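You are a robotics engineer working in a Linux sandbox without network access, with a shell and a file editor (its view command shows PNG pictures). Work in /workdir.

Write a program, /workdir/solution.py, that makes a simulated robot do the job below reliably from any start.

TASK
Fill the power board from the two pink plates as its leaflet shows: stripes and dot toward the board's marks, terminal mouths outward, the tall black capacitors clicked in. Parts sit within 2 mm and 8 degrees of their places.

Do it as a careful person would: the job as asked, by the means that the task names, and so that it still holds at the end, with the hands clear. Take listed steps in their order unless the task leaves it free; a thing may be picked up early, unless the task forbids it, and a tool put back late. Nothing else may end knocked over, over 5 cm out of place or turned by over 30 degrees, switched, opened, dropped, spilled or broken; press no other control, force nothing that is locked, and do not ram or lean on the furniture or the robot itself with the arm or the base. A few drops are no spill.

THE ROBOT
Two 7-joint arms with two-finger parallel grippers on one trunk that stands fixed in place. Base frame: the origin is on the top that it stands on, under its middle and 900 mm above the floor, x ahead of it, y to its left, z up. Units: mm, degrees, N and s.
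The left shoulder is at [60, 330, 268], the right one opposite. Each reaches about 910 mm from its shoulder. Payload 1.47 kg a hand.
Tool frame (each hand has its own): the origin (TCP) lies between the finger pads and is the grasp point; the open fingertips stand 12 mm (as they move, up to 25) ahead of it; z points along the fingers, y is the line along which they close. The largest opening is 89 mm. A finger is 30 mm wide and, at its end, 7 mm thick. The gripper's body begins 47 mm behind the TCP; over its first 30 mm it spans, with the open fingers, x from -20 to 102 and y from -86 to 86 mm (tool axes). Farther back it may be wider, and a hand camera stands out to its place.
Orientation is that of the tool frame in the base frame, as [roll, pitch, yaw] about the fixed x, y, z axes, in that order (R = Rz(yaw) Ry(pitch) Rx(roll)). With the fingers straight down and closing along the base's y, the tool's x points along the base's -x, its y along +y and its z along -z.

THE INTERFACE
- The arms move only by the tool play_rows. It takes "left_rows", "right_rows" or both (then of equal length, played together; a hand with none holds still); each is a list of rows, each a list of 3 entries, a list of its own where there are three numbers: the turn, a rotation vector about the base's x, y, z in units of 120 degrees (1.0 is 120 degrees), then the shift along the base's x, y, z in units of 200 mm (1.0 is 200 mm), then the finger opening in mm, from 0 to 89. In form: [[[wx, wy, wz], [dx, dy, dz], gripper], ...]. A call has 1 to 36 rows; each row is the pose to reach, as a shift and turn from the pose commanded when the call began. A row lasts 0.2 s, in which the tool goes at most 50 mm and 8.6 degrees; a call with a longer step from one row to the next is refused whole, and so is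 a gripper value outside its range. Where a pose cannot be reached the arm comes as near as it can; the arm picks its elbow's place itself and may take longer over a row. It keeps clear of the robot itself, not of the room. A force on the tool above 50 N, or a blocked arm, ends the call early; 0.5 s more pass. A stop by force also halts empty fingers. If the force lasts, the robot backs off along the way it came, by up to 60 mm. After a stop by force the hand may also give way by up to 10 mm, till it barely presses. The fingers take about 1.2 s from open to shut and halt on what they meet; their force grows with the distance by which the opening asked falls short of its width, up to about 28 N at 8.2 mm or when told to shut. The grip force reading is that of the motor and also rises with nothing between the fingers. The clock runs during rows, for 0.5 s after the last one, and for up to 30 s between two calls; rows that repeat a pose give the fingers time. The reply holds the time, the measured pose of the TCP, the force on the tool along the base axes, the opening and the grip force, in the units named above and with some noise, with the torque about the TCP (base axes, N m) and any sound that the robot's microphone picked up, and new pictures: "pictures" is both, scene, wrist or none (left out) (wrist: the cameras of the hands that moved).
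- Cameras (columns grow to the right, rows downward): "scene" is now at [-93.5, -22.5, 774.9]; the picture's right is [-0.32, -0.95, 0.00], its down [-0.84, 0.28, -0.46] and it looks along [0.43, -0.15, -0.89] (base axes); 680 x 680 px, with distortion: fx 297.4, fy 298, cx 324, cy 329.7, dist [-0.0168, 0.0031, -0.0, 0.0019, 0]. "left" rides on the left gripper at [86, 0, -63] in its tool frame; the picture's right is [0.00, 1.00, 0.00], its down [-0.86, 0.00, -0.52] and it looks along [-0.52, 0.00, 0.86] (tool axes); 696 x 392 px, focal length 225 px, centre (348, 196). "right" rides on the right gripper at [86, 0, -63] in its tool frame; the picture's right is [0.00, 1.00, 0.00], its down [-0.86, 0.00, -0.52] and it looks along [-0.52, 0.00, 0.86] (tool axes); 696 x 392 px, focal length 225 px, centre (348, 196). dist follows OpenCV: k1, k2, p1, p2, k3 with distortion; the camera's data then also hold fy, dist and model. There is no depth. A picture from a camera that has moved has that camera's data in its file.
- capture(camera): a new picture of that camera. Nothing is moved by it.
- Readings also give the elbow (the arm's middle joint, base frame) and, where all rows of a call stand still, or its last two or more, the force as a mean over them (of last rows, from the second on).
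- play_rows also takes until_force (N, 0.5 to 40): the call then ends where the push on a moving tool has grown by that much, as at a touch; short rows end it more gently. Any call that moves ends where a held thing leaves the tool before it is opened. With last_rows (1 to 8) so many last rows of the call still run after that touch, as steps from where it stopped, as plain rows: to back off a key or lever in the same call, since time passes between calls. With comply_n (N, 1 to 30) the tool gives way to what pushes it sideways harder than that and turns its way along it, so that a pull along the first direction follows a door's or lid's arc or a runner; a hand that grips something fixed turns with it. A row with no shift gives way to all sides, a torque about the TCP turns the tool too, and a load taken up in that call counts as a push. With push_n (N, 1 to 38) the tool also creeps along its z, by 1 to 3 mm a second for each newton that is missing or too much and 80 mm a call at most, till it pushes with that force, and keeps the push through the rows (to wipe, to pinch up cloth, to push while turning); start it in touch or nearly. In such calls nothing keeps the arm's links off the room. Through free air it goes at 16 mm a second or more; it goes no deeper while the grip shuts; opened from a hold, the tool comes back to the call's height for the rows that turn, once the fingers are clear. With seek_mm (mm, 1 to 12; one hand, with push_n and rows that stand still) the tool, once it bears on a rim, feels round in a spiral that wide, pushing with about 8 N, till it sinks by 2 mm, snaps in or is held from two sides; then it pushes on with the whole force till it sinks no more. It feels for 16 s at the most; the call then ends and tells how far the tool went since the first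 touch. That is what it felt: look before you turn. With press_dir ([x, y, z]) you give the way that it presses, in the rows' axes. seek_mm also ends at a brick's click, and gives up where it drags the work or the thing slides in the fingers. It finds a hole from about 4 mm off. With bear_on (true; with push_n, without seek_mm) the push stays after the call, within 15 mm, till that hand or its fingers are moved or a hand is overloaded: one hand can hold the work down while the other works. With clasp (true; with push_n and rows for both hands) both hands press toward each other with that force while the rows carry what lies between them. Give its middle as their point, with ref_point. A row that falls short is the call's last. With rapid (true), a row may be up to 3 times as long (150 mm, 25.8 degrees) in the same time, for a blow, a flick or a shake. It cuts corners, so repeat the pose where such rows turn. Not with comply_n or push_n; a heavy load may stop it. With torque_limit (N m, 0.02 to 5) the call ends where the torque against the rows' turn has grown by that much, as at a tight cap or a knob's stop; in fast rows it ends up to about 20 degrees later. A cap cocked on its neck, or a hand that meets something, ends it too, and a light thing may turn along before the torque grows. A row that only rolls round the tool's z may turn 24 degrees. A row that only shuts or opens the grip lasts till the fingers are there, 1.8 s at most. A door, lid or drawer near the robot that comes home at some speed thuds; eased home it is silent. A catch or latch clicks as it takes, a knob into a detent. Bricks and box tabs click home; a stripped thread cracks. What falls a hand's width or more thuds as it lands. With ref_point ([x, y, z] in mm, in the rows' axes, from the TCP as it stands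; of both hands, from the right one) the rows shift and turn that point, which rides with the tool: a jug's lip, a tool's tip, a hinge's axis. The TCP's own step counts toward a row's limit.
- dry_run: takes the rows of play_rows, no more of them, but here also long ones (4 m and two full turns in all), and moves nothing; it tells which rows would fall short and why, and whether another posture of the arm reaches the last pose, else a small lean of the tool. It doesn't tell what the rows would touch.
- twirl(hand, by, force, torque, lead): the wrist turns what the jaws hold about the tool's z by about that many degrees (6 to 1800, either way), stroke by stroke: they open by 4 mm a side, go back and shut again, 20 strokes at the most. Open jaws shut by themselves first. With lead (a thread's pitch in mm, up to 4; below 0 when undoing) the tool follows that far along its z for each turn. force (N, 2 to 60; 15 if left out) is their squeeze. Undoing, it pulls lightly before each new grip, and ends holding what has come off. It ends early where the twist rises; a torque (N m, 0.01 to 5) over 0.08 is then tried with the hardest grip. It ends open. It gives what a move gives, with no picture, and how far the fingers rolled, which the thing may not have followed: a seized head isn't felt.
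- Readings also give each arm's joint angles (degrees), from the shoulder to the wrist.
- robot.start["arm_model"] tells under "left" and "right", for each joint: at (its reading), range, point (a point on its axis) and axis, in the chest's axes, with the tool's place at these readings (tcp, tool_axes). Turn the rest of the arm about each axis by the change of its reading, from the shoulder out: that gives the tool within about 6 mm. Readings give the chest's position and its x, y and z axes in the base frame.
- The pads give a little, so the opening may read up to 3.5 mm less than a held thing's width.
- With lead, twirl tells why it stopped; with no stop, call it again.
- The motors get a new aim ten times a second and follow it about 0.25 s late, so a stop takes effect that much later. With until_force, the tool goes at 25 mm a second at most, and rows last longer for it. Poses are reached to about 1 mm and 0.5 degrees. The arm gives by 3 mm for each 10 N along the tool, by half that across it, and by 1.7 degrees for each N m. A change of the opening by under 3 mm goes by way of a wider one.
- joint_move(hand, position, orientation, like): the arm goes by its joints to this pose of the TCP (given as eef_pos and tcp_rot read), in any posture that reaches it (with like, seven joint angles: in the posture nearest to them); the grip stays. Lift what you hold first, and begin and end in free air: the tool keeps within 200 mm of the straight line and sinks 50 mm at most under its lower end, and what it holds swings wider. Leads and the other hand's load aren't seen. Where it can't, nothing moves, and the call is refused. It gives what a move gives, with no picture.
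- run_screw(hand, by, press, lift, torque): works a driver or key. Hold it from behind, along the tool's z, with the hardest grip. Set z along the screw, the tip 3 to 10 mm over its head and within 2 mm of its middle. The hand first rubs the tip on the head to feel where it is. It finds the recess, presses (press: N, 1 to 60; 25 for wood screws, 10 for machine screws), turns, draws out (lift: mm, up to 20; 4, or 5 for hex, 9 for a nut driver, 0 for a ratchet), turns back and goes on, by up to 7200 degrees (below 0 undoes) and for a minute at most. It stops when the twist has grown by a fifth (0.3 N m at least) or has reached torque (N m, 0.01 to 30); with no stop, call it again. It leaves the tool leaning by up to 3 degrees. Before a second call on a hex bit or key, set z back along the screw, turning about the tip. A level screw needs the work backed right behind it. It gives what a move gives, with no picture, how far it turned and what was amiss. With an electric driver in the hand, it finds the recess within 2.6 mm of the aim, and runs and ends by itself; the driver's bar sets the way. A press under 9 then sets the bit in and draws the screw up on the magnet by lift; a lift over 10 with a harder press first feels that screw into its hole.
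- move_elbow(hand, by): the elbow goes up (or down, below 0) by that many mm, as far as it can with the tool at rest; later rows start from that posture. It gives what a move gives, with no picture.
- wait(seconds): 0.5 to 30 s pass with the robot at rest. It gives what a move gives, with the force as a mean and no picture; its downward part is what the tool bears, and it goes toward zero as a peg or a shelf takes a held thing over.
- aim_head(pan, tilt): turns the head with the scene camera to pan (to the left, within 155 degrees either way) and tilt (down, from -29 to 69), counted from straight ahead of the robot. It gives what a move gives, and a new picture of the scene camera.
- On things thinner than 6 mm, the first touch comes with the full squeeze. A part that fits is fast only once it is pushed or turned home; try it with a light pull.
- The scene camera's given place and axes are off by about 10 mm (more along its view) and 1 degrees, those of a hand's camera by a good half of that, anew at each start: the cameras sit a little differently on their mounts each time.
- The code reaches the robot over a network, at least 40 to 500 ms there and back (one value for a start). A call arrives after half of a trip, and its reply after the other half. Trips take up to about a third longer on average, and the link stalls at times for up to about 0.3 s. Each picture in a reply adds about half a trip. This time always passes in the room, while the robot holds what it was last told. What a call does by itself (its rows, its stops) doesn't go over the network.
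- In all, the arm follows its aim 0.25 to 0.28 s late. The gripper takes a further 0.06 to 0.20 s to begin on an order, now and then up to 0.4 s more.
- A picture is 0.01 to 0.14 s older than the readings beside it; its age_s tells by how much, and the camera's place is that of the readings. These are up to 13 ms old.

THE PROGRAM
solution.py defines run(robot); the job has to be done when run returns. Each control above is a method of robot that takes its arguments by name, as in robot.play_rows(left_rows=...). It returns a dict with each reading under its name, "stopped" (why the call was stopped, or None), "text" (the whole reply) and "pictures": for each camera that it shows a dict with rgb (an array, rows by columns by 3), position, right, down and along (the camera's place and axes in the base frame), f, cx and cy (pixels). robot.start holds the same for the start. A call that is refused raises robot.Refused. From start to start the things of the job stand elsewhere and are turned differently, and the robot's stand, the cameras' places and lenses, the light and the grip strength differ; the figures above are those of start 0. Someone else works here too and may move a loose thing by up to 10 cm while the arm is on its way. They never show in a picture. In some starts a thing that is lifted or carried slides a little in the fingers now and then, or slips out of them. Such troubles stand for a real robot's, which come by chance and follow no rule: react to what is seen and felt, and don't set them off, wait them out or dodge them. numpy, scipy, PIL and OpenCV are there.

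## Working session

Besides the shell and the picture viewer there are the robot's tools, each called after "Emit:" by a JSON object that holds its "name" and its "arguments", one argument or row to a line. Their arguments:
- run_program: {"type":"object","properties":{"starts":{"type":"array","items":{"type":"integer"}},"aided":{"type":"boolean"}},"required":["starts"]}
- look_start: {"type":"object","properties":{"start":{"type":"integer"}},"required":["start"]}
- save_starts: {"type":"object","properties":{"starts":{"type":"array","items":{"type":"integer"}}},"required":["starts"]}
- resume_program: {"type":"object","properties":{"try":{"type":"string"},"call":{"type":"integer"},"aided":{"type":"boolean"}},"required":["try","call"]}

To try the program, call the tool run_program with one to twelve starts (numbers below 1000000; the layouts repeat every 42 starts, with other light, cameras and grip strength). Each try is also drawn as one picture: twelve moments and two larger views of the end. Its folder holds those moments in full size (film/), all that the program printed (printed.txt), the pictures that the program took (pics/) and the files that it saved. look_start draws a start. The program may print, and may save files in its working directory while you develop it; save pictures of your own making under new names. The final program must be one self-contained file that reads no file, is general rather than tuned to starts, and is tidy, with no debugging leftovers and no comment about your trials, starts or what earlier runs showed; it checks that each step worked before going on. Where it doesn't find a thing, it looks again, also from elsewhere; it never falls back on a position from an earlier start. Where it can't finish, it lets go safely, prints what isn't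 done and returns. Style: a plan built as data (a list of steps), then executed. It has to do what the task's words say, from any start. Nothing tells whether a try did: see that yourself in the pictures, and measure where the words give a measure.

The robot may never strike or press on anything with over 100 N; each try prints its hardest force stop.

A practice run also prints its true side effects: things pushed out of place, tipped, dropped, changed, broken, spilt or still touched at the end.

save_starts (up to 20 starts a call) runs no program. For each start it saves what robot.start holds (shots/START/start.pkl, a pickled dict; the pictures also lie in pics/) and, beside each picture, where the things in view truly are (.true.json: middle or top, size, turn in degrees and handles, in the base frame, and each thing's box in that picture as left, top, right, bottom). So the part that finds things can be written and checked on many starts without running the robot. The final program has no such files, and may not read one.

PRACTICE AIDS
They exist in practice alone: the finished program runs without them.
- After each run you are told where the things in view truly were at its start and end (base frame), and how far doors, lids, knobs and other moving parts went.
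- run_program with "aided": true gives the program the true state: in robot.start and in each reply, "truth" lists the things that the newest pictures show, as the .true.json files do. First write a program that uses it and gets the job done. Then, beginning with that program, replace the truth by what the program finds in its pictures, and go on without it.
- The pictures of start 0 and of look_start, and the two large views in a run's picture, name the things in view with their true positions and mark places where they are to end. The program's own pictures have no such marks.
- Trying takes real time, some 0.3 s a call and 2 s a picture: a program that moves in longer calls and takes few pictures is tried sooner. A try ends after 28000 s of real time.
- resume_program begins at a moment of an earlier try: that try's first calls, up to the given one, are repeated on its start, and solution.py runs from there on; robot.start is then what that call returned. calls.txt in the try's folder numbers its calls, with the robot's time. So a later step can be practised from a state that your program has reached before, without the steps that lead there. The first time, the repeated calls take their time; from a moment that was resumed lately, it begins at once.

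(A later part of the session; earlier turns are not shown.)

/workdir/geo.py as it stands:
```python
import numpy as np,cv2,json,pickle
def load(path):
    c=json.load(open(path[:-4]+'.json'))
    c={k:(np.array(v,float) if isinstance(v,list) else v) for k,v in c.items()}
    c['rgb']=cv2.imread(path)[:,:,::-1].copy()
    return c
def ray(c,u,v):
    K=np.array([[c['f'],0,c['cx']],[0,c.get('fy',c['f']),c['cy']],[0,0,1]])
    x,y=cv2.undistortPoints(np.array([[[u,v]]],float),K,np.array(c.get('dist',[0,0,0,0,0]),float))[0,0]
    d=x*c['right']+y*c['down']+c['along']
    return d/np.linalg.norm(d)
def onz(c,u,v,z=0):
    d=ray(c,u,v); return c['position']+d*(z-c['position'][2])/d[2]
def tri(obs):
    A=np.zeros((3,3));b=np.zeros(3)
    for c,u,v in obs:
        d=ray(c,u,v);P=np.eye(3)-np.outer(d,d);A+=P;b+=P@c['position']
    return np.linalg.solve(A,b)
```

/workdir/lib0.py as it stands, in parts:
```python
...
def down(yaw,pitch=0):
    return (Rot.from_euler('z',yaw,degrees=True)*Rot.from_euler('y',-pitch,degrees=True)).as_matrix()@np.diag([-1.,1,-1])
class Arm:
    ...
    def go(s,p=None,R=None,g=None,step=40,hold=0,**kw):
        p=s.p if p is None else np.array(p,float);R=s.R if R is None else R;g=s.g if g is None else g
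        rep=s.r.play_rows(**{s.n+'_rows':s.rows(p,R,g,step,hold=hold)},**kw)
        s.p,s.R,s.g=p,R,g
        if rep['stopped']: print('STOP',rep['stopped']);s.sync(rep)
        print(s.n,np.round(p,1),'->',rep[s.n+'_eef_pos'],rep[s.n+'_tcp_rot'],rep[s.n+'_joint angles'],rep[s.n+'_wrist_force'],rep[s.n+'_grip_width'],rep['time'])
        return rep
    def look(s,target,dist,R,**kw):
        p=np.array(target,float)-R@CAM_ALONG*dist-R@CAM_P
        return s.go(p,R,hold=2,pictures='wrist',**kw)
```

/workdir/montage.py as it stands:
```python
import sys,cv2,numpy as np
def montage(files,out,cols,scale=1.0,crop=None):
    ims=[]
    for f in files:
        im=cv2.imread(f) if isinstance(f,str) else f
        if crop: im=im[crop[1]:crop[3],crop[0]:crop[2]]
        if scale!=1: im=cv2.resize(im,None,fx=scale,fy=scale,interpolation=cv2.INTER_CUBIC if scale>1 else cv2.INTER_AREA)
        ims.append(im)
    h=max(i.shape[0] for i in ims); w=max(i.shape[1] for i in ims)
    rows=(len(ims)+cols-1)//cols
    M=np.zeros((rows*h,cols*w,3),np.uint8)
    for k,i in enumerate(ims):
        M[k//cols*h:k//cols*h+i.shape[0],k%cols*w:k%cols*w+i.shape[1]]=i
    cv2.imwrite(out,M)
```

Emit:
{"name": "run_program", "arguments": {
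  "starts": [0],
  "aided": true
}}

```text
start 0: the program ran to its end; ended at 23 s after 13 calls; force stops 0; side effects: none; picture: runs/006_start0/film.png
truly, at the start (base frame, mm): solder pallet middle [307.0, -216.0, 12.0], turned -102.0 degrees; potted transformer middle [266.0, 110.0, 25.0], turned 20.0 degrees; finned regulator middle [289.0, 42.0, 27.0], turned -70.0 degrees; ring choke middle [215.0, 92.0, 24.0], turned -70.0 degrees; bridge rectifier middle [240.0, 24.0, 14.0], turned 20.0 degrees; film capacitor middle [172.0, 76.0, 18.0], turned -70.0 degrees; film capacitor middle [197.0, 8.0, 18.0], turned 20.0 degrees; mains terminal middle [142.0, 25.0, 18.0], turned -70.0 degrees; filter capacitor middle [318.0, -422.0, 21.0], turned -85.0 degrees; filter capacitor middle [322.0, -470.0, 21.0], turned 95.0 degrees; filter capacitor middle [326.0, -518.0, 21.0], turned -175.0 degrees; upright fuse holder middle [232.0, -525.0, 21.0], turned 5.0 degrees; output relay middle [271.0, -436.0, 19.0], turned 95.0 degrees; output relay middle [277.0, -505.0, 19.0], turned -85.0 degrees; output terminal middle [225.0, -429.0, 18.0], turned -85.0 degrees; output terminal middle [228.0, -477.0, 18.0], turned 95.0 degrees
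truly, at the end (base frame, mm): solder pallet middle [307.0, -216.0, 12.0], turned -102.0 degrees; potted transformer middle [266.0, 110.0, 25.0], turned 20.0 degrees; finned regulator middle [289.0, 42.0, 27.0], turned -70.0 degrees; ring choke middle [215.0, 92.0, 24.0], turned -70.0 degrees; bridge rectifier middle [240.0, 24.0, 14.0], turned 20.0 degrees; film capacitor middle [172.0, 76.0, 18.0], turned -70.0 degrees; film capacitor middle [197.0, 8.0, 18.0], turned 20.0 degrees; mains terminal middle [142.0, 25.0, 18.0], turned -70.0 degrees; filter capacitor middle [318.0, -422.0, 21.0], turned -85.0 degrees; filter capacitor middle [322.0, -470.0, 21.0], turned 95.0 degrees; filter capacitor middle [326.0, -518.0, 21.0], turned -175.0 degrees; output relay middle [271.0, -436.0, 19.0], turned 95.0 degrees; output relay middle [277.0, -505.0, 19.0], turned -85.0 degrees; output terminal middle [225.0, -429.0, 18.0], turned -85.0 degrees; output terminal middle [228.0, -477.0, 18.0], turned 95.0 degrees; snap-in capacitor middle [369.0, -426.0, 28.0], turned 95.0 degrees
left [380. -60. 300.] -> [378.9, -60.3, 300.5] [-180.0, 0.1, -180.0] [42.1, 4.8, 9.1, 99.3, -0.8, 75.9, -128.6] [0.7, 0.1, -0.1] 88.8 1.2
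left [300. 150. 280.] -> [300.8, 151.1, 280.8] [-180.0, 0.0, -180.0] [36.6, -35.4, 0.0, 139.7, 0.0, 75.7, -143.4] [0.0, -0.3, 0.7] 88.8 3.8
right [ 250. -600.  330.] -> [247.8, -597.3, 328.6] [-179.9, -0.2, 180.0] [-68.4, -30.3, 10.3, 128.0, 5.0, 81.9, 119.8] [0.0, 0.5, 0.5] 89.0 5.5
right [ 330. -420.  300.] -> [326.7, -417.5, 299.2] [-179.8, -0.1, 180.0] [-58.3, -46.4, 27.9, 138.3, 19.6, 84.9, 139.9] [0.1, -0.1, 0.0] 89.0 7.1
right [ 570.3 -396.2  242.9] -> [571.5, -397.0, 242.4] [-179.9, 29.0, -175.5] [-61.7, -12.5, 51.9, 133.0, 32.9, 29.9, 142.3] [-0.4, -0.1, 0.8] 89.0 9.5
right [ 561.4 -286.5  242.9] -> [563.1, -287.3, 243.9] [-179.8, 29.0, -175.4] [-57.4, -21.1, 60.8, 135.3, 36.2, 30.0, 154.3] [0.6, -0.2, 1.0] 89.0 11.2
right [ 555.3 -211.8  242.9] -> [556.7, -213.2, 243.3] [-179.8, 29.0, -175.5] [-56.3, -25.1, 68.4, 133.9, 36.1, 30.6, 164.3] [0.2, 0.6, 0.1] 89.0 12.6
right [ 512.9 -215.2  169.3] -> [513.3, -216.7, 168.8] [-179.8, 28.9, -175.5] [-50.7, -21.9, 71.0, 146.9, 43.2, 16.4, 160.3] [-0.3, -0.8, 0.5] 89.0 14.3
right [ 520.2 -304.9  169.3] -> [519.8, -305.7, 168.9] [-179.8, 29.0, -175.4] [-49.4, -16.7, 57.3, 148.4, 44.9, 15.7, 144.9] [0.0, -0.7, -0.1] 89.0 15.9
right [ 489.3 -387.7  104.3] -> [488.6, -387.6, 103.7] [-180.0, 29.0, -175.4] [-41.9, -3.1, 42.3, 151.7, 67.8, 4.2, 109.4] [0.1, 0.4, -0.6] 89.0 17.5
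right [ 475.6 -218.3  104.3] -> [474.3, -218.0, 105.3] [-179.9, 29.0, -175.3] [-54.7, -11.6, 82.7, 155.8, 47.7, -1.0, 157.9] [0.0, 0.0, 0.3] 89.0 19.6
right [ 330. -300.  260.] -> [329.0, -298.3, 261.0] [179.9, 0.7, -180.0] [-39.1, -52.7, 33.0, 145.7, 26.2, 82.3, 158.8] [0.3, -0.6, 0.0] 89.0 21.4
right [ 329.1 -222.2  120.4] -> [328.3, -219.8, 120.9] [179.7, -25.0, 168.4] [-70.5, -42.4, 78.3, 139.2, 43.4, 86.5, 169.0] [-0.4, -0.9, -0.3] 89.0 23.2
```

```bash
cd /workdir; python3 -c "
from montage import *
import glob
f=sorted(glob.glob('runs/006_start0/pics/*right.png'))[1:];print(f)
ims=[cv2.rotate(cv2.imread(x),cv2.ROTATE_180) for x in f]
montage([ims[2],ims[0],ims[3],ims[4]],'v/a.png',2,2,(130,90,580,320))
montage([ims[5],ims[6]],'v/b.png',2,3.6,(230,100,480,300))
"
```

```text
['runs/006_start0/pics/006_right.png', 'runs/006_start0/pics/007_right.png', 'runs/006_start0/pics/009_right.png', 'runs/006_start0/pics/010_right.png', 'runs/006_start0/pics/011_right.png', 'runs/006_start0/pics/012_right.png', 'runs/006_start0/pics/014_right.png', 'runs/006_start0/pics/016_right.png']
```

View /workdir/v/a.png

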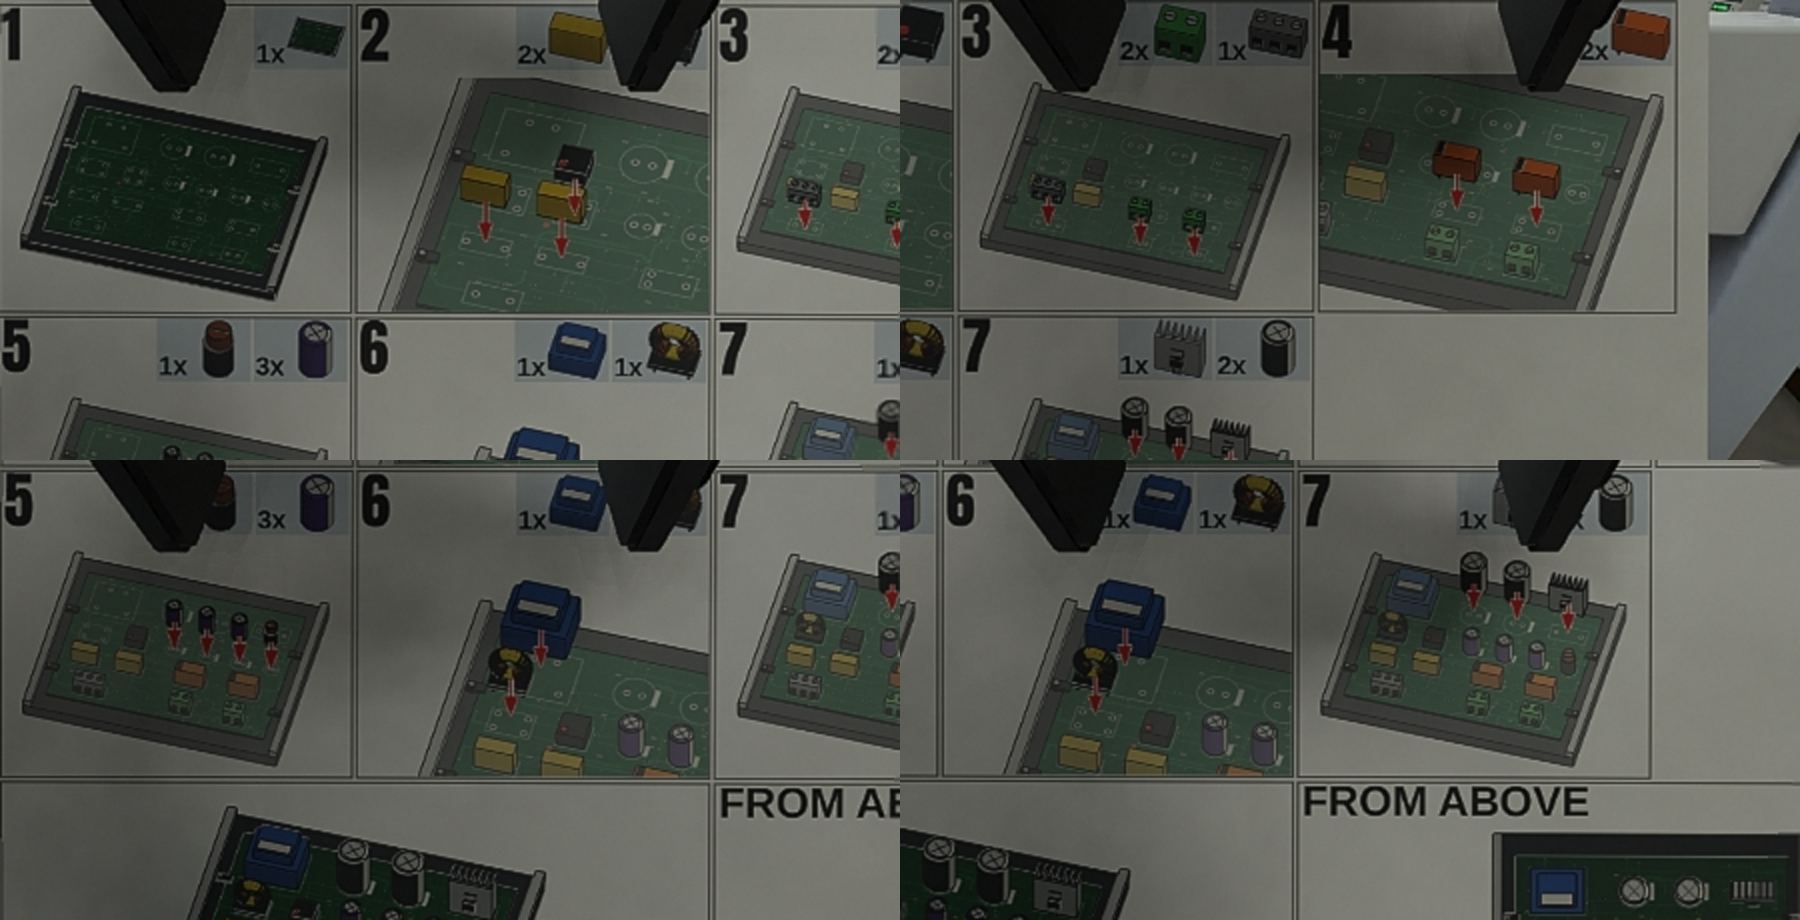

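View /workdir/v/b.png

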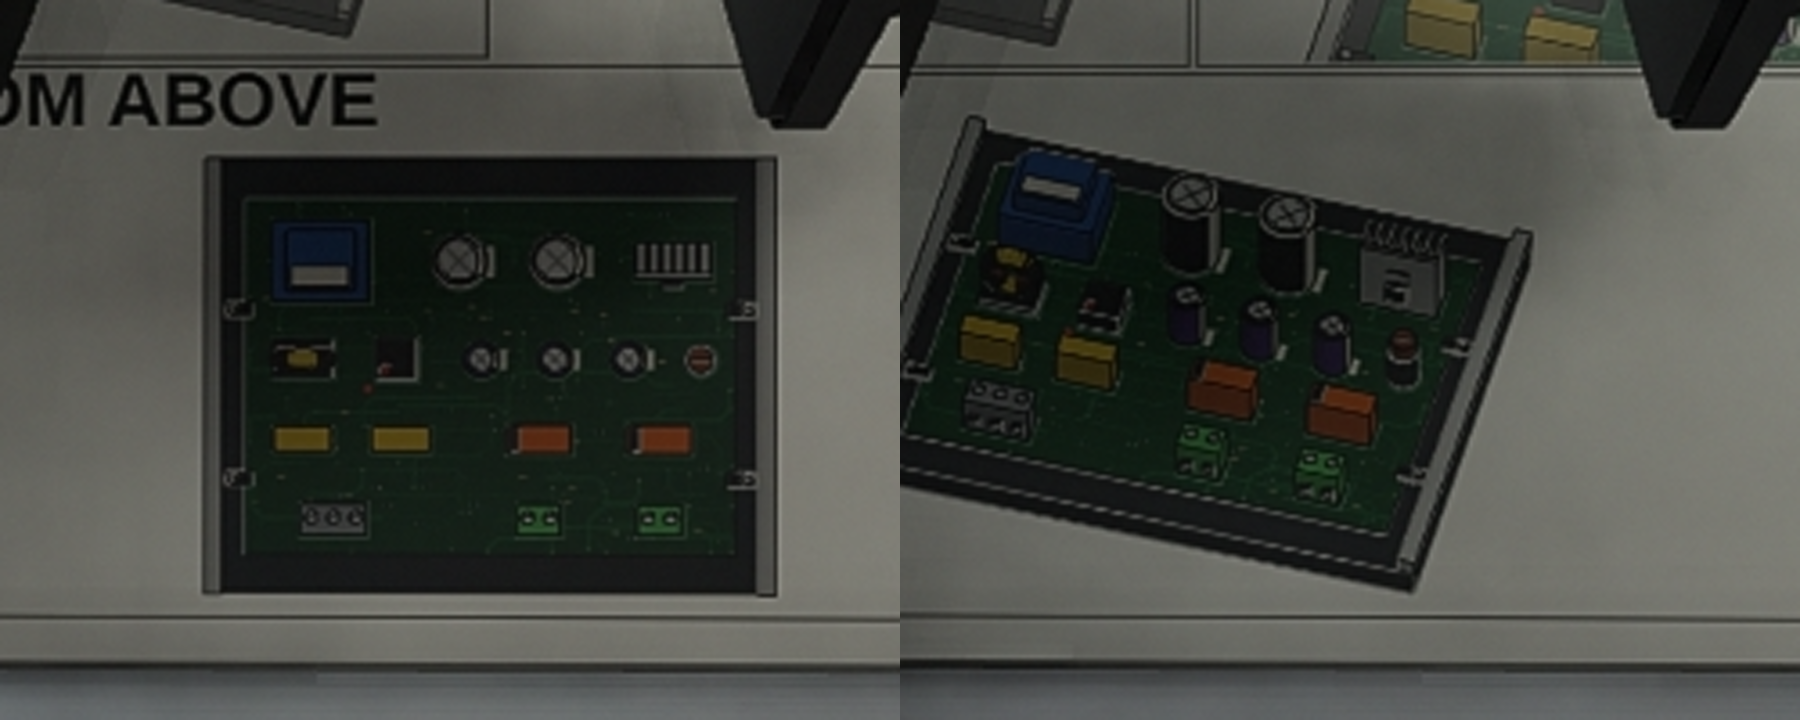

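```bash
cd /workdir
cat lib0.py > solution.py; cat >> solution.py <<'E'
def run(robot):
    L=Arm(robot,'left');A=Arm(robot,'right')
    L.go([380,-60,300]); L.go([300,250,280])
    A.go([250,-600,330],down(0))
    A.go([330,-420,260],down(0))
    for d,yaw,pit,t in ((200,0,-25,(0,0)),(150,-12,-25,(10,0)),(170,-60,-10,(0,0)),(170,-100,-20,(0,0)),(150,-100,0,(0,30)),(170,-150,-20,(0,0)),(200,-80,-30,(0,0)),(140,-30,0,(0,-30)),(170,20,0,(0,0))):
        A.look([307+t[0],-216+t[1],12],d,down(yaw,pit))
        robot.wait(seconds=0.5); rep=robot.capture(camera='right'); print('cap',rep.get('right_eef_pos'),rep.get('right_tcp_rot'),rep.keys())
    A.go([330,-200,150],down(-30))
    A.go([380,-50,150],down(-30))
    A.go([380,-50,60],down(-30))
    print('small steps')
    for k in range(6): A.go(A.p+[0.3,0,0])
    for k in range(6): A.go(A.p+[-0.3,0,0])
    for k in range(4): A.go(A.p+[0,0.3,0])
    for k in range(3): print(robot.wait(seconds=0.5)['right_eef_pos'])
    for g in (89,60,40,25,12,0):
        A.go([370,-55,40],down(-90),g=g,hold=6)
        rep=A.go([370,-55,5],step=2,until_force=3); print(rep['text'][:200])
        rep=robot.wait(seconds=0.6);print('touch',g,rep['right_eef_pos'],rep['right_mean force'],rep['right_grip_width'])
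        robot.capture(camera='right')
    A.go([370,-55,100])
E
```

```text
(no output)
```

Emit:
{"name": "run_program", "arguments": {
  "starts": [0]
}}

```text
start 0: the program crashed; ended at 65 s after 59 calls; force stops 2, the hardest at 54 N; side effects: none; picture: runs/007_start0/film.png
truly, at the start (base frame, mm): solder pallet middle [307.0, -216.0, 12.0], turned -102.0 degrees; potted transformer middle [266.0, 110.0, 25.0], turned 20.0 degrees; finned regulator middle [289.0, 42.0, 27.0], turned -70.0 degrees; ring choke middle [215.0, 92.0, 24.0], turned -70.0 degrees; bridge rectifier middle [240.0, 24.0, 14.0], turned 20.0 degrees; film capacitor middle [172.0, 76.0, 18.0], turned -70.0 degrees; film capacitor middle [197.0, 8.0, 18.0], turned 20.0 degrees; mains terminal middle [142.0, 25.0, 18.0], turned -70.0 degrees; filter capacitor middle [318.0, -422.0, 21.0], turned -85.0 degrees; filter capacitor middle [322.0, -470.0, 21.0], turned 95.0 degrees; filter capacitor middle [326.0, -518.0, 21.0], turned -175.0 degrees; upright fuse holder middle [232.0, -525.0, 21.0], turned 5.0 degrees; output relay middle [271.0, -436.0, 19.0], turned 95.0 degrees; output relay middle [277.0, -505.0, 19.0], turned -85.0 degrees; output terminal middle [225.0, -429.0, 18.0], turned -85.0 degrees; output terminal middle [228.0, -477.0, 18.0], turned 95.0 degrees
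truly, at the end (base frame, mm): solder pallet middle [307.0, -216.0, 12.0], turned -102.0 degrees; finned regulator middle [289.0, 42.0, 27.0], turned -70.0 degrees; film capacitor middle [197.0, 8.0, 18.0], turned 20.0 degrees; filter capacitor middle [318.0, -422.0, 21.0], turned -85.0 degrees; filter capacitor middle [322.0, -470.0, 21.0], turned 95.0 degrees; filter capacitor middle [326.0, -518.0, 21.0], turned -175.0 degrees; upright fuse holder middle [232.0, -525.0, 21.0], turned 5.0 degrees; output relay middle [271.0, -436.0, 19.0], turned 95.0 degrees; output relay middle [277.0, -505.0, 19.0], turned -85.0 degrees; output terminal middle [225.0, -429.0, 18.0], turned -85.0 degrees; output terminal middle [228.0, -477.0, 18.0], turned 95.0 degrees; snap-in capacitor middle [369.0, -426.0, 28.0], turned 95.0 degrees; snap-in capacitor middle [373.0, -486.0, 28.0], turned 5.0 degrees; controller unit middle [566.0, 72.0, 20.0], turned 88.0 degrees; kitting plate middle [211.0, 50.0, 6.0], turned -70.0 degrees; plug charger middle [600.0, 130.0, 167.0], turned 110.0 degrees
57.5, -18.6, -114.1] [53.9, 7.2, -5.8, 124.4, -29.9, 62.5, 175.9] [-2.8, -0.5, 1.2] 89.0 51.0
right [380.  -49.7  60. ] -> [413.8, -74.2, 144.6] [-157.5, -18.6, -114.1] [53.9, 7.2, -5.8, 124.4, -29.9, 62.5, 175.9] [-3.1, -1.0, 0.4] 89.0 51.8
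right [380.  -49.4  60. ] -> [413.8, -74.0, 144.5] [-157.5, -18.5, -114.2] [53.9, 7.2, -5.8, 124.4, -29.9, 62.5, 176.0] [-2.7, -2.8, 0.4] 89.0 52.6
right [380.  -49.1  60. ] -> [413.8, -74.0, 144.5] [-157.5, -18.5, -114.2] [53.9, 7.2, -5.8, 124.4, -29.9, 62.5, 176.0] [-2.2, -1.7, 1.1] 89.0 53.4
right [380.  -48.8  60. ] -> [413.8, -73.9, 144.5] [-157.5, -18.5, -114.3] [53.9, 7.2, -5.8, 124.4, -29.9, 62.5, 176.0] [-2.4, -2.1, 1.6] 89.0 54.1
[413.8, -73.9, 144.5]
[413.8, -73.9, 144.5]
[413.8, -73.9, 144.5]
right [370. -55.  40.] -> [399.7, -61.4, 129.6] [-155.9, -15.1, -170.5] [106.7, 61.4, -84.0, 104.9, 38.4, 91.4, 175.9] [-17.9, 21.1, 9.1] 89.0 60.9
STOP stopped in row 3 (right hand): the force on the tool changed by as much as was asked; the commanded pose now lies on the row's line, as far along as the tool got
right [370. -55.   5.] -> [399.4, -59.4, 129.6] [-155.5, -14.7, -169.9] [107.5, 63.1, -85.0, 104.8, 39.4, 91.8, 175.1] [0.0, -0.2, -0.8] 89.0 62.0
time: 62.0
left_eef_pos: [299.9, 251.2, 279.0]
left_tcp_rot: [-180.0, 0.0, -179.9]
left_wrist_force: [0.3, -0.3, -0.2]
left_moment: [0.02, 0.0, 0.04]
left_grip_width: 88.8
left_finger_force: 0.2
left_
touch 89 [399.5, -61.6, 129.6] [0.02, 0.23, 0.07] 89.0
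STOP stopped in row 4 (right hand): the force on the tool passed its limit at 50 N (the readings are from after the stop); the commanded pose is now the measured one
right [370. -55.  40.] -> [395.0, -45.4, 119.3] [-154.9, -7.2, 175.0] [100.0, 107.3, -116.0, 101.1, 74.6, 126.4, 174.0] [0.8, 0.8, 1.3] 59.9 64.7
Traceback (most recent call last):
  File "solution.py", line 44, in run
    rep=A.go([370,-55,5],step=2,until_force=3); print(rep['text'][:200])
  File "solution.py", line 18, in go
    rep=s.r.play_rows(**{s.n+'_rows':s.rows(p,R,g,step,hold=hold)},**kw)
Refused: the rows must be a list of 1 to 36 entries
```

```bash
cd /workdir; grep -v ^cap runs/007_start0/printed.txt | head -20; grep ^cap runs/007_start0/printed.txt | head -2
```

```text
left [380. -60. 300.] -> [378.8, -60.0, 301.2] [-180.0, 0.1, -180.0] [42.1, 4.7, 9.1, 99.3, -0.8, 75.9, -128.6] [0.7, 0.0, 0.1] 88.8 1.2
left [300. 250. 280.] -> [299.7, 251.4, 278.8] [-179.9, 0.0, -179.9] [30.7, -46.8, -9.1, 146.0, -6.6, 80.4, -154.3] [0.0, -0.3, 0.7] 88.8 3.8
right [ 250. -600.  330.] -> [247.9, -597.8, 328.3] [-179.9, -0.1, -180.0] [-68.4, -30.2, 10.2, 128.0, 5.1, 81.8, 119.7] [0.0, 0.5, 0.5] 89.0 5.7
right [ 330. -420.  260.] -> [327.0, -418.6, 258.5] [-179.9, -0.1, -180.0] [-57.1, -46.4, 29.5, 144.8, 21.2, 78.4, 139.7] [0.1, -0.1, -0.1] 89.0 7.7
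right [ 336.7 -216.   117.4] -> [338.4, -216.8, 116.6] [-180.0, -24.9, 179.8] [-70.2, -32.2, 82.8, 137.0, 34.1, 79.3, 168.1] [-0.4, -0.1, 0.8] 89.0 10.0
right [ 351.4 -223.3   67.7] -> [351.9, -225.5, 67.3] [-179.9, -25.1, 168.0] [-84.6, -40.5, 94.5, 137.2, 46.8, 78.0, 167.4] [-0.9, 1.0, 0.1] 89.0 12.7
right [ 313.1 -226.6   93.5] -> [325.4, -228.0, 85.4] [-178.7, -14.7, 135.5] [-82.6, -115.7, 69.6, 148.5, 84.4, 136.9, 175.4] [0.3, -0.2, -0.6] 89.0 15.8
right [ 302.4 -241.9   90.2] -> [324.9, -229.2, 85.9] [-178.9, -15.4, 134.8] [-83.2, -115.1, 69.7, 148.4, 84.1, 137.0, 175.3] [0.1, 0.1, 0.6] 89.0 17.8
right [ 305.6 -194.2   77.3] -> [324.9, -229.0, 86.1] [-178.4, -15.0, 134.7] [-83.0, -115.3, 69.6, 148.2, 83.9, 136.9, 175.6] [-0.7, -0.5, -0.4] 89.0 19.9
right [ 284.3 -229.1   90.2] -> [324.4, -231.3, 87.5] [-178.8, -15.2, 134.3] [-83.7, -115.8, 69.2, 148.7, 84.0, 137.7, 175.3] [-0.9, -0.3, 0.4] 89.0 21.9
right [ 313.7 -254.2  114.4] -> [354.7, -255.0, 111.3] [171.1, -12.8, -153.4] [-84.2, -91.5, 72.9, 138.9, 68.0, 114.7, 107.1] [-0.2, -0.7, 0.9] 89.0 25.9
right [ 318.7 -252.7   68.8] -> [358.6, -254.4, 66.3] [-158.1, -19.0, -112.1] [-43.8, -67.3, 91.9, 158.6, 58.4, 48.4, 101.1] [0.1, -0.2, -0.1] 89.0 30.4
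right [ 305.1 -216.7   94.4] -> [345.3, -216.9, 92.0] [-158.1, -19.5, -62.3] [1.0, -31.7, 30.7, 177.8, -24.2, 8.9, 112.6] [-0.3, 0.3, 0.5] 89.0 35.3
right [ 330. -200.  150.] -> [370.6, -201.6, 147.6] [-158.0, -19.2, -112.3] [-11.3, -24.0, 49.2, 150.8, -14.2, 49.7, 153.0] [-0.6, 0.0, -0.2] 89.0 38.6
STOP stopped in row 4 (right hand): the force on the tool passed its limit at 54 N (the readings are from after the stop); the commanded pose is now the measured one
right [380. -50. 150.] -> [413.7, -74.1, 144.4] [-157.6, -18.4, -114.2] [44.6, 7.1, 3.8, 124.4, -31.0, 62.9, 176.8] [-1.1, -0.3, 0.3] 89.0 40.7
right [380. -50.  60.] -> [413.4, -74.5, 144.8] [-157.7, -18.8, -114.1] [44.6, 7.3, 3.8, 124.1, -30.9, 63.3, 176.5] [0.0, -0.7, 0.3] 89.0 41.5
small steps
right [380.3 -50.   60. ] -> [413.2, -73.9, 144.8] [-157.7, -18.8, -114.0] [54.1, 7.3, -5.9, 124.2, -29.7, 62.8, 175.6] [0.2, -0.1, 0.4] 89.0 42.3
right [380.6 -50.   60. ] -> [413.6, -74.3, 144.6] [-157.5, -18.7, -114.0] [54.0, 7.2, -5.8, 124.4, -29.9, 62.6, 175.8] [-1.6, 0.0, -0.4] 89.0 43.1
cap None None dict_keys(['stopped', 'text', 'taken', 'pictures'])
cap None None dict_keys(['stopped', 'text', 'taken', 'pictures'])
```

View /workdir/runs/007_start0/film.png

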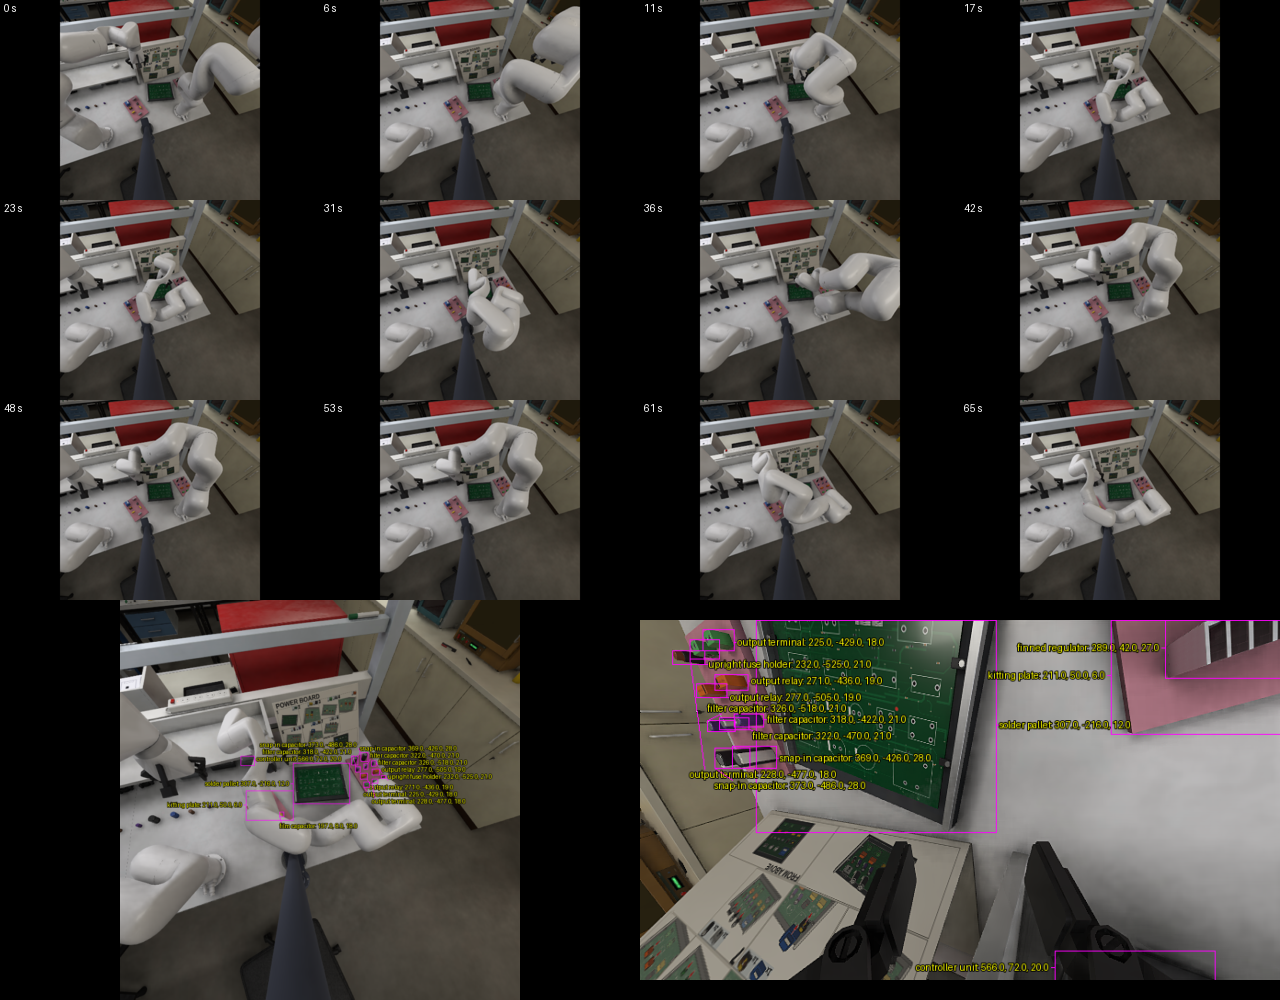

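```bash
cd /workdir
cat >> geo.py <<'E'
def proj(c,P):
    P=np.asarray(P,float);d=P-c['position']
    z=d@c['along'];x=d@c['right']/z;y=d@c['down']/z
    if 'dist' in c:
        k1,k2,p1,p2,k3=c['dist'];r=x*x+y*y;g=1+k1*r+k2*r*r
        x,y=x*g+2*p1*x*y+p2*(r+2*x*x),y*g+p1*(r+2*y*y)+2*p2*x*y
    return np.stack([c['f']*x+c['cx'],c.get('fy',c['f'])*y+c['cy']],-1)
def ortho(c,x0,x1,y0,y1,z=0,res=1):
    X,Y=np.meshgrid(np.arange(x1,x0,-res),np.arange(y1,y0,-res),indexing='ij')
    uv=proj(c,np.stack([X,Y,np.full(X.shape,z)],-1)).astype(np.float32)
    return cv2.remap(c['rgb'],uv[...,0],uv[...,1],cv2.INTER_LINEAR)
E
python3 -c "
from geo import *
from montage import *
ims=[]
for s in (0,42,84,1,4,14,15,16,17,23,24,33):
    c=load(f'shots/{s}/pics/000_scene.png')
    o=ortho(c,-80,640,-620,260,0,2)[:,:,::-1].copy()
    for x in (0,450): cv2.line(o,(0,(640-x)//2),(999,(640-x)//2),(0,0,255),1)
    cv2.line(o,((260+40)//2,0),((260+40)//2,999),(0,0,255),1)
    cv2.putText(o,str(s),(5,20),0,.7,(255,0,0),2);ims.append(o)
montage(ims,'v/a.png',4)
"
cat > kin.py <<'E'
import numpy as np,pickle,re,glob
from scipy.spatial.transform import Rotation as Rot
def fk(m,q,chest=np.array([0,0,268.])):
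    R=np.eye(3);t=np.zeros(3);pts=[];ax=[]
    for a,p,q0,qq in zip(m['axis'],m['point'],m['at'],q):
        a=np.array(a)/np.linalg.norm(a);p=np.array(p)
        pts.append(R@p+t+chest);ax.append(R@a)
        Ri=Rot.from_rotvec(a*np.radians(qq-q0)).as_matrix()
        t=t+R@(p-Ri@p);R=R@Ri
    return R@np.array(m['tcp'])+t+chest,R@np.array(m['tool_axes']).T,np.array(pts),np.array(ax)
if __name__=='__main__':
    np.set_printoptions(precision=3,suppress=True,linewidth=150)
    for s in (0,1):
      st=pickle.load(open(f'shots/{s}/start.pkl','rb'))
      for h in ('left','right'):
        p,R,pts,ax=fk(st['arm_model'][h],np.zeros(7));print(h,p,R.T.tolist()and R.T.ravel());print(np.c_[pts,ax].ravel())
    st=pickle.load(open(f'shots/0/start.pkl','rb'))
    for l in open('runs/007_start0/printed.txt').readlines()[:24]:
        if '->' in l:
            v=re.findall(r'\[([^\]]*)\]',l);P=eval(v[1]);E=eval(v[2]);q=eval(v[3])
            p,R,_,_=fk(st['arm_model'][l.split()[0]],q)
            print(p-P,Rot.from_matrix(R@Rot.from_euler('xyz',E,degrees=True).as_matrix().T).as_rotvec(degrees=True))
E
python3 kin.py
```

```text
left [ -41.032  330.074 1150.359] [-1.  0.  0. -0. -1.  0.  0.  0.  1.]
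[  60.     330.     268.       0.       0.      -1.      60.     330.     268.       0.       1.       0.      59.951  329.988  561.017    0.
   -0.      -1.     112.461  329.993  561.011    0.       1.      -0.      34.978  329.986  903.552   -0.      -0.      -1.      34.978  329.986
  903.552    0.       1.      -0.     -41.047  330.06  1000.559   -0.      -0.      -1.   ]
right [ -40.98  -330.021 1150.206] [-1.  0.  0. -0. -1.  0.  0.  0.  1.]
[  60.    -330.     268.       0.       0.       1.      60.    -330.     268.       0.       1.       0.      60.004 -330.022  560.992   -0.
    0.       1.     112.49  -330.014  561.019   -0.       1.      -0.      35.031 -330.042  903.503   -0.      -0.       1.      35.031 -330.042
  903.503   -0.       1.      -0.     -40.987 -330.022 1000.506    0.       0.       1.   ]
left [ -41.012  330.063 1150.292] [-1. -0. -0.  0. -1.  0. -0.  0.  1.]
[  60.     330.     268.       0.       0.      -1.      60.     330.     268.       0.       1.       0.      59.939  330.014  561.062    0.
   -0.      -1.     112.521  330.019  561.021    0.       1.      -0.      35.021  330.002  903.499   -0.      -0.      -1.      35.021  330.002
  903.499   -0.       1.      -0.     -40.998  330.054 1000.492    0.      -0.      -1.   ]
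right [ -41.045 -329.982 1150.245] [-1. -0. -0.  0. -1.  0. -0.  0.  1.]
[  60.    -330.     268.       0.       0.       1.      60.    -330.     268.       0.       1.       0.      60.028 -329.969  561.017    0.
   -0.       1.     112.532 -330.035  561.003    0.       1.      -0.      34.987 -330.015  903.447    0.       0.       1.      34.987 -330.015
  903.447   -0.       1.      -0.     -41.04  -329.994 1000.445   -0.       0.       1.   ]
[-0.203 -0.308  0.663] [-0.102 -0.02   0.031]
[0.292 0.227 0.247] [-0.044 -0.039  0.057]
[-0.113 -0.075  0.018] [ 0.037 -0.059  0.017]
[-0.359 -0.046  0.14 ] [-0.043 -0.042  0.072]
[ 0.077  0.007 -0.1  ] [-0.004  0.012 -0.007]
[-0.236  0.024  0.149] [ 0.    -0.021  0.015]
[-0.061 -0.038  0.391] [ 0.061 -0.005 -0.089]
[ 0.089 -0.066  0.163] [-0.101  0.072  0.038]
[0.156 0.047 0.144] [0.005 0.079 0.029]
[-0.228 -0.113 -0.107] [ 0.061  0.022 -0.109]
[-0.28  -0.502 -0.298] [-0.072  0.028 -0.048]
[-0.109 -0.626  0.145] [-0.013  0.002 -0.104]
[0.406 0.086 0.743] [ 0.109 -0.084  0.023]
[-0.314 -0.346 -0.271] [-0.053  0.025 -0.074]
```

View /workdir/v/a.png

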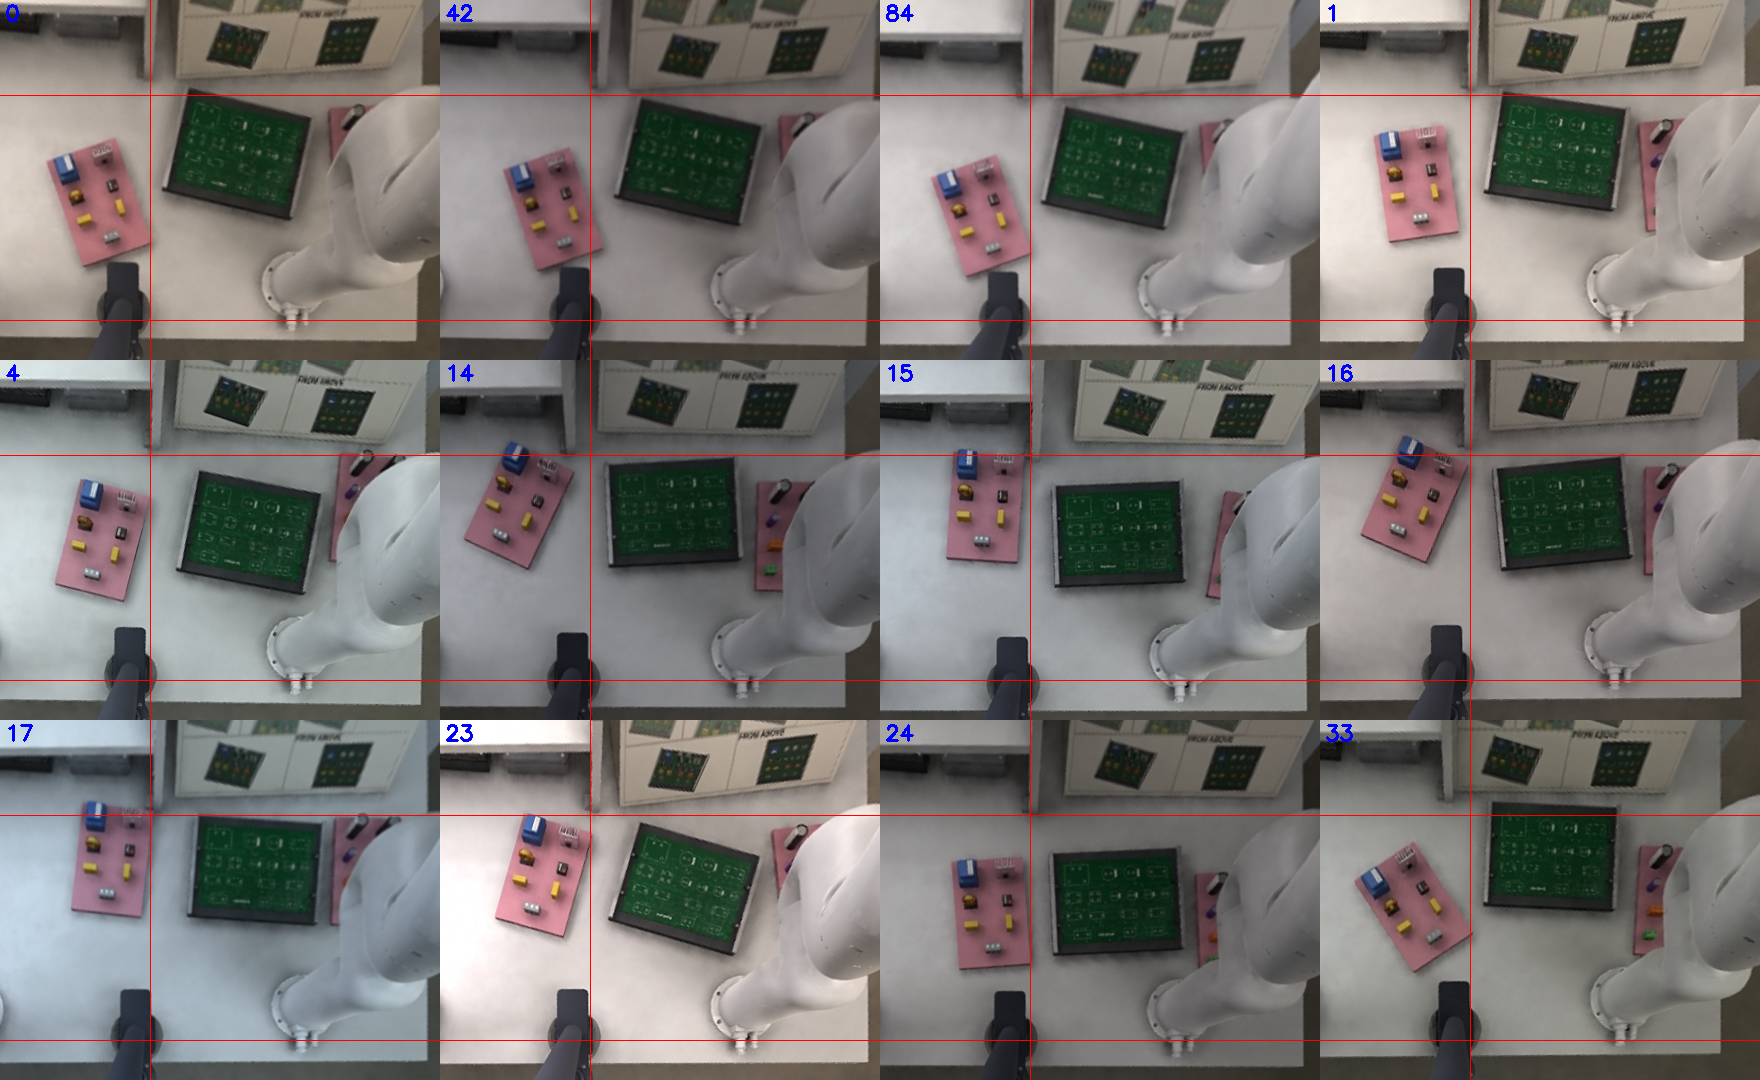

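```bash
cd /workdir
cat > kin.py <<'E'
import numpy as np
from scipy.spatial.transform import Rotation as Rot
def rz(a):
    c,s=np.cos(np.radians(a)),np.sin(np.radians(a));return np.array([[c,-s,0],[s,c,0],[0,0,1]])
def ry(a):
    c,s=np.cos(np.radians(a)),np.sin(np.radians(a));return np.array([[c,0,s],[0,1,0],[-s,0,c]])
def wrap(a): return (np.asarray(a)+180)%360-180
UP=np.array([52.5,0,293]);FORE=np.array([-77.5,0,342.5]);HAND=np.array([-76,0,246.7])
LO=np.array([-175,-116,-175,-3,-175,-95,-175.]);HI=np.array([175,118,175,181,175,178,175.])
SH={'left':np.array([60,330,268.]),'right':np.array([60,-330,268.])}
SG={'left':np.array([-1,1,-1,1,-1,1,-1]),'right':np.ones(7)}
def fk(h,q):
    q=np.array(q)*SG[h]
    R3=rz(q[0])@ry(q[1])@rz(q[2]);E=SH[h]+R3@UP;R4=R3@ry(q[3]);W=E+R4@FORE;R6=R4@rz(q[4])@ry(q[5])
    return W+R6@HAND,R6@rz(q[6]+180),E,W
def ik(h,p,R,q7):
    R6=R@rz(-180-q7*SG[h][6]);w=np.array(p)-R6@HAND-SH[h]
    a,b=np.linalg.norm(UP),np.linalg.norm(FORE)
    c=(w@w-a*a-b*b)/(2*a*b)
    if abs(c)>1: return []
    q4=np.degrees(np.arccos(c)+np.arctan2(UP[0],UP[2])-np.arctan2(FORE[0],FORE[2]))
    m=ry(-q4)@UP+FORE;w=R6.T@w;n=np.hypot(w[0],w[2])
    if abs(m[2])>n: return []
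    out=[]
    for s in (1,-1):
        q6=np.degrees(s*np.arccos(m[2]/n)-np.arctan2(w[0],w[2]));v=ry(q6)@w
        q5=np.degrees(np.arctan2(m[1],m[0])-np.arctan2(v[1],v[0]))
        R3=R6@ry(-q6)@rz(-q5)@ry(-q4)
        for t in (1,-1):
            q2=t*np.degrees(np.arccos(np.clip(R3[2,2],-1,1)))
            q1=np.degrees(np.arctan2(t*R3[1,2],t*R3[0,2]));q3=np.degrees(np.arctan2(t*R3[2,1],-t*R3[2,0]))
            q=wrap(np.array([q1,q2,q3,0,q5,q6,q7*SG[h][6]])*SG[h]);q[3]=q4
            if (q>=LO).all() and (q<=HI).all(): out.append(q)
    return out
def down(yaw,pitch=0): return rz(yaw)@ry(-pitch)@np.diag([-1.,1,-1])
if __name__=='__main__':
    np.set_printoptions(precision=0,suppress=True,linewidth=150)
    print(fk('right',[-79.1,-15.4,-8.3,114.8,-2.2,80.4,93.2]),fk('left',[39.9,17.6,6.1,91.8,-2.0,70.7,-133.6])[0])
    for r in (115,160,220,300,400,520):
      for z in (40,170):
        for q7 in (-110,-60,-30,-10):
            p=[60+r,-330,z]
            for q in ik('right',p,down(0),q7):
                P,R,E,W=fk('right',q);assert np.abs(P-p).max()<1e-6
                if abs(q[2])<90 and E[2]>330: print(r,z,q,E-SH['right'])
E
python3 kin.py
```

```text
(array([  69., -731.,  337.]), array([[-1., -0.,  0.],
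       [-0.,  1., -0.],
       [-0., -0., -1.]]), array([  47., -304.,  564.]), array([  64., -654.,  584.])) [458. -69. 245.]
115 40 [ -67.  -28.   45.  174. -141.  -32.  -60.] [ -7. 113. 275.]
115 40 [ -40.  -18.   28.  171. -161.  -26.  -30.] [-21.  49. 293.]
115 40 [ -14.  -15.   10.  170. -174.  -25.  -10.] [-23.  16. 296.]
115 170 [ -69.  -56.   32.  164. -152.  -70.  -60.] [-52. 215. 199.]
115 170 [ -37.  -43.   19.  161. -165.  -61.  -30.] [-120.  113.  248.]
115 170 [ -13.  -39.    7.  160. -175.  -59.  -10.] [-139.   38.  260.]
160 40 [ -83.  -25.   65.  166. -135.  -33.  -60.] [ 34. 110. 275.]
160 40 [ -63.  -12.   53.  162. -158.  -26.  -30.] [ 23.  46. 293.]
160 40 [ -30.   -7.   26.  161. -173.  -25.  -10.] [ 22.  14. 297.]
160 170 [ -77.  -51.   44.  157. -145.  -69.  -60.] [-12. 208. 212.]
160 170 [ -44.  -34.   29.  154. -162.  -58.  -30.] [-71. 105. 269.]
160 170 [ -16.  -28.   11.  153. -174.  -55.  -10.] [-86.  35. 283.]
220 40 [-103.  -28.   87.  155. -130.  -38.  -60.] [ 82. 119. 260.]
220 40 [  69.   12.  -78.  151. -156.  -29.  -30.] [ 73.  48. 285.]
220 40 [  42.    5.  -45.  149. -172.  -27.  -10.] [ 72.  15. 288.]
220 170 [ -89.  -49.   58.  148. -137.  -70.  -60.] [ 42. 203. 214.]
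220 170 [ -62.  -25.   47.  144. -158.  -56.  -30.] [ -9.  99. 281.]
220 170 [ -27.  -16.   22.  142. -173.  -53.  -10.] [-21.  32. 295.]
300 40 [  61.   40.  -78.  139. -123.  -48.  -60.] [141. 145. 218.]
300 40 [  39.   21.  -48.  134. -152.  -35.  -30.] [130.  56. 262.]
300 40 [  15.   16.  -18.  133. -171.  -32.  -10.] [129.  18. 268.]
300 170 [-107.  -53.   74.  133. -128.  -76.  -60.] [113. 201. 188.]
300 170 [ -98.  -22.   83.  128. -154.  -58.  -30.] [ 66.  96. 274.]
300 170 [  83.    7.  -88.  126. -171.  -54.  -10.] [ 57.  31. 291.]
400 40 [  52.   67.  -80.  117. -107.  -71.  -60.] [208. 184. 107.]
400 40 [  29.   36.  -41.  111. -147.  -45.  -30.] [195.  70. 214.]
400 40 [  10.   31.  -14.  109. -169.  -41.  -10.] [193.  22. 225.]
400 170 [-126.  -73.   78.  111. -110.  -94.  -60.] [205. 192.  98.]
400 170 [  47.   32.  -66.  105. -148.  -64.  -30.] [153.  95. 237.]
400 170 [  21.   20.  -27.  103. -169.  -59.  -10.] [144.  31. 259.]
520 40 [  25.   62.  -52.   73. -131.  -67.  -30.] [267.  79. 107.]
520 40 [   8.   54.  -17.   70. -164.  -59.  -10.] [265.  24. 133.]
520 170 [  28.   60.  -69.   65. -126.  -86.  -30.] [256.  80. 130.]
520 170 [  11.   47.  -23.   61. -163.  -75.  -10.] [246.  25. 165.]
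```

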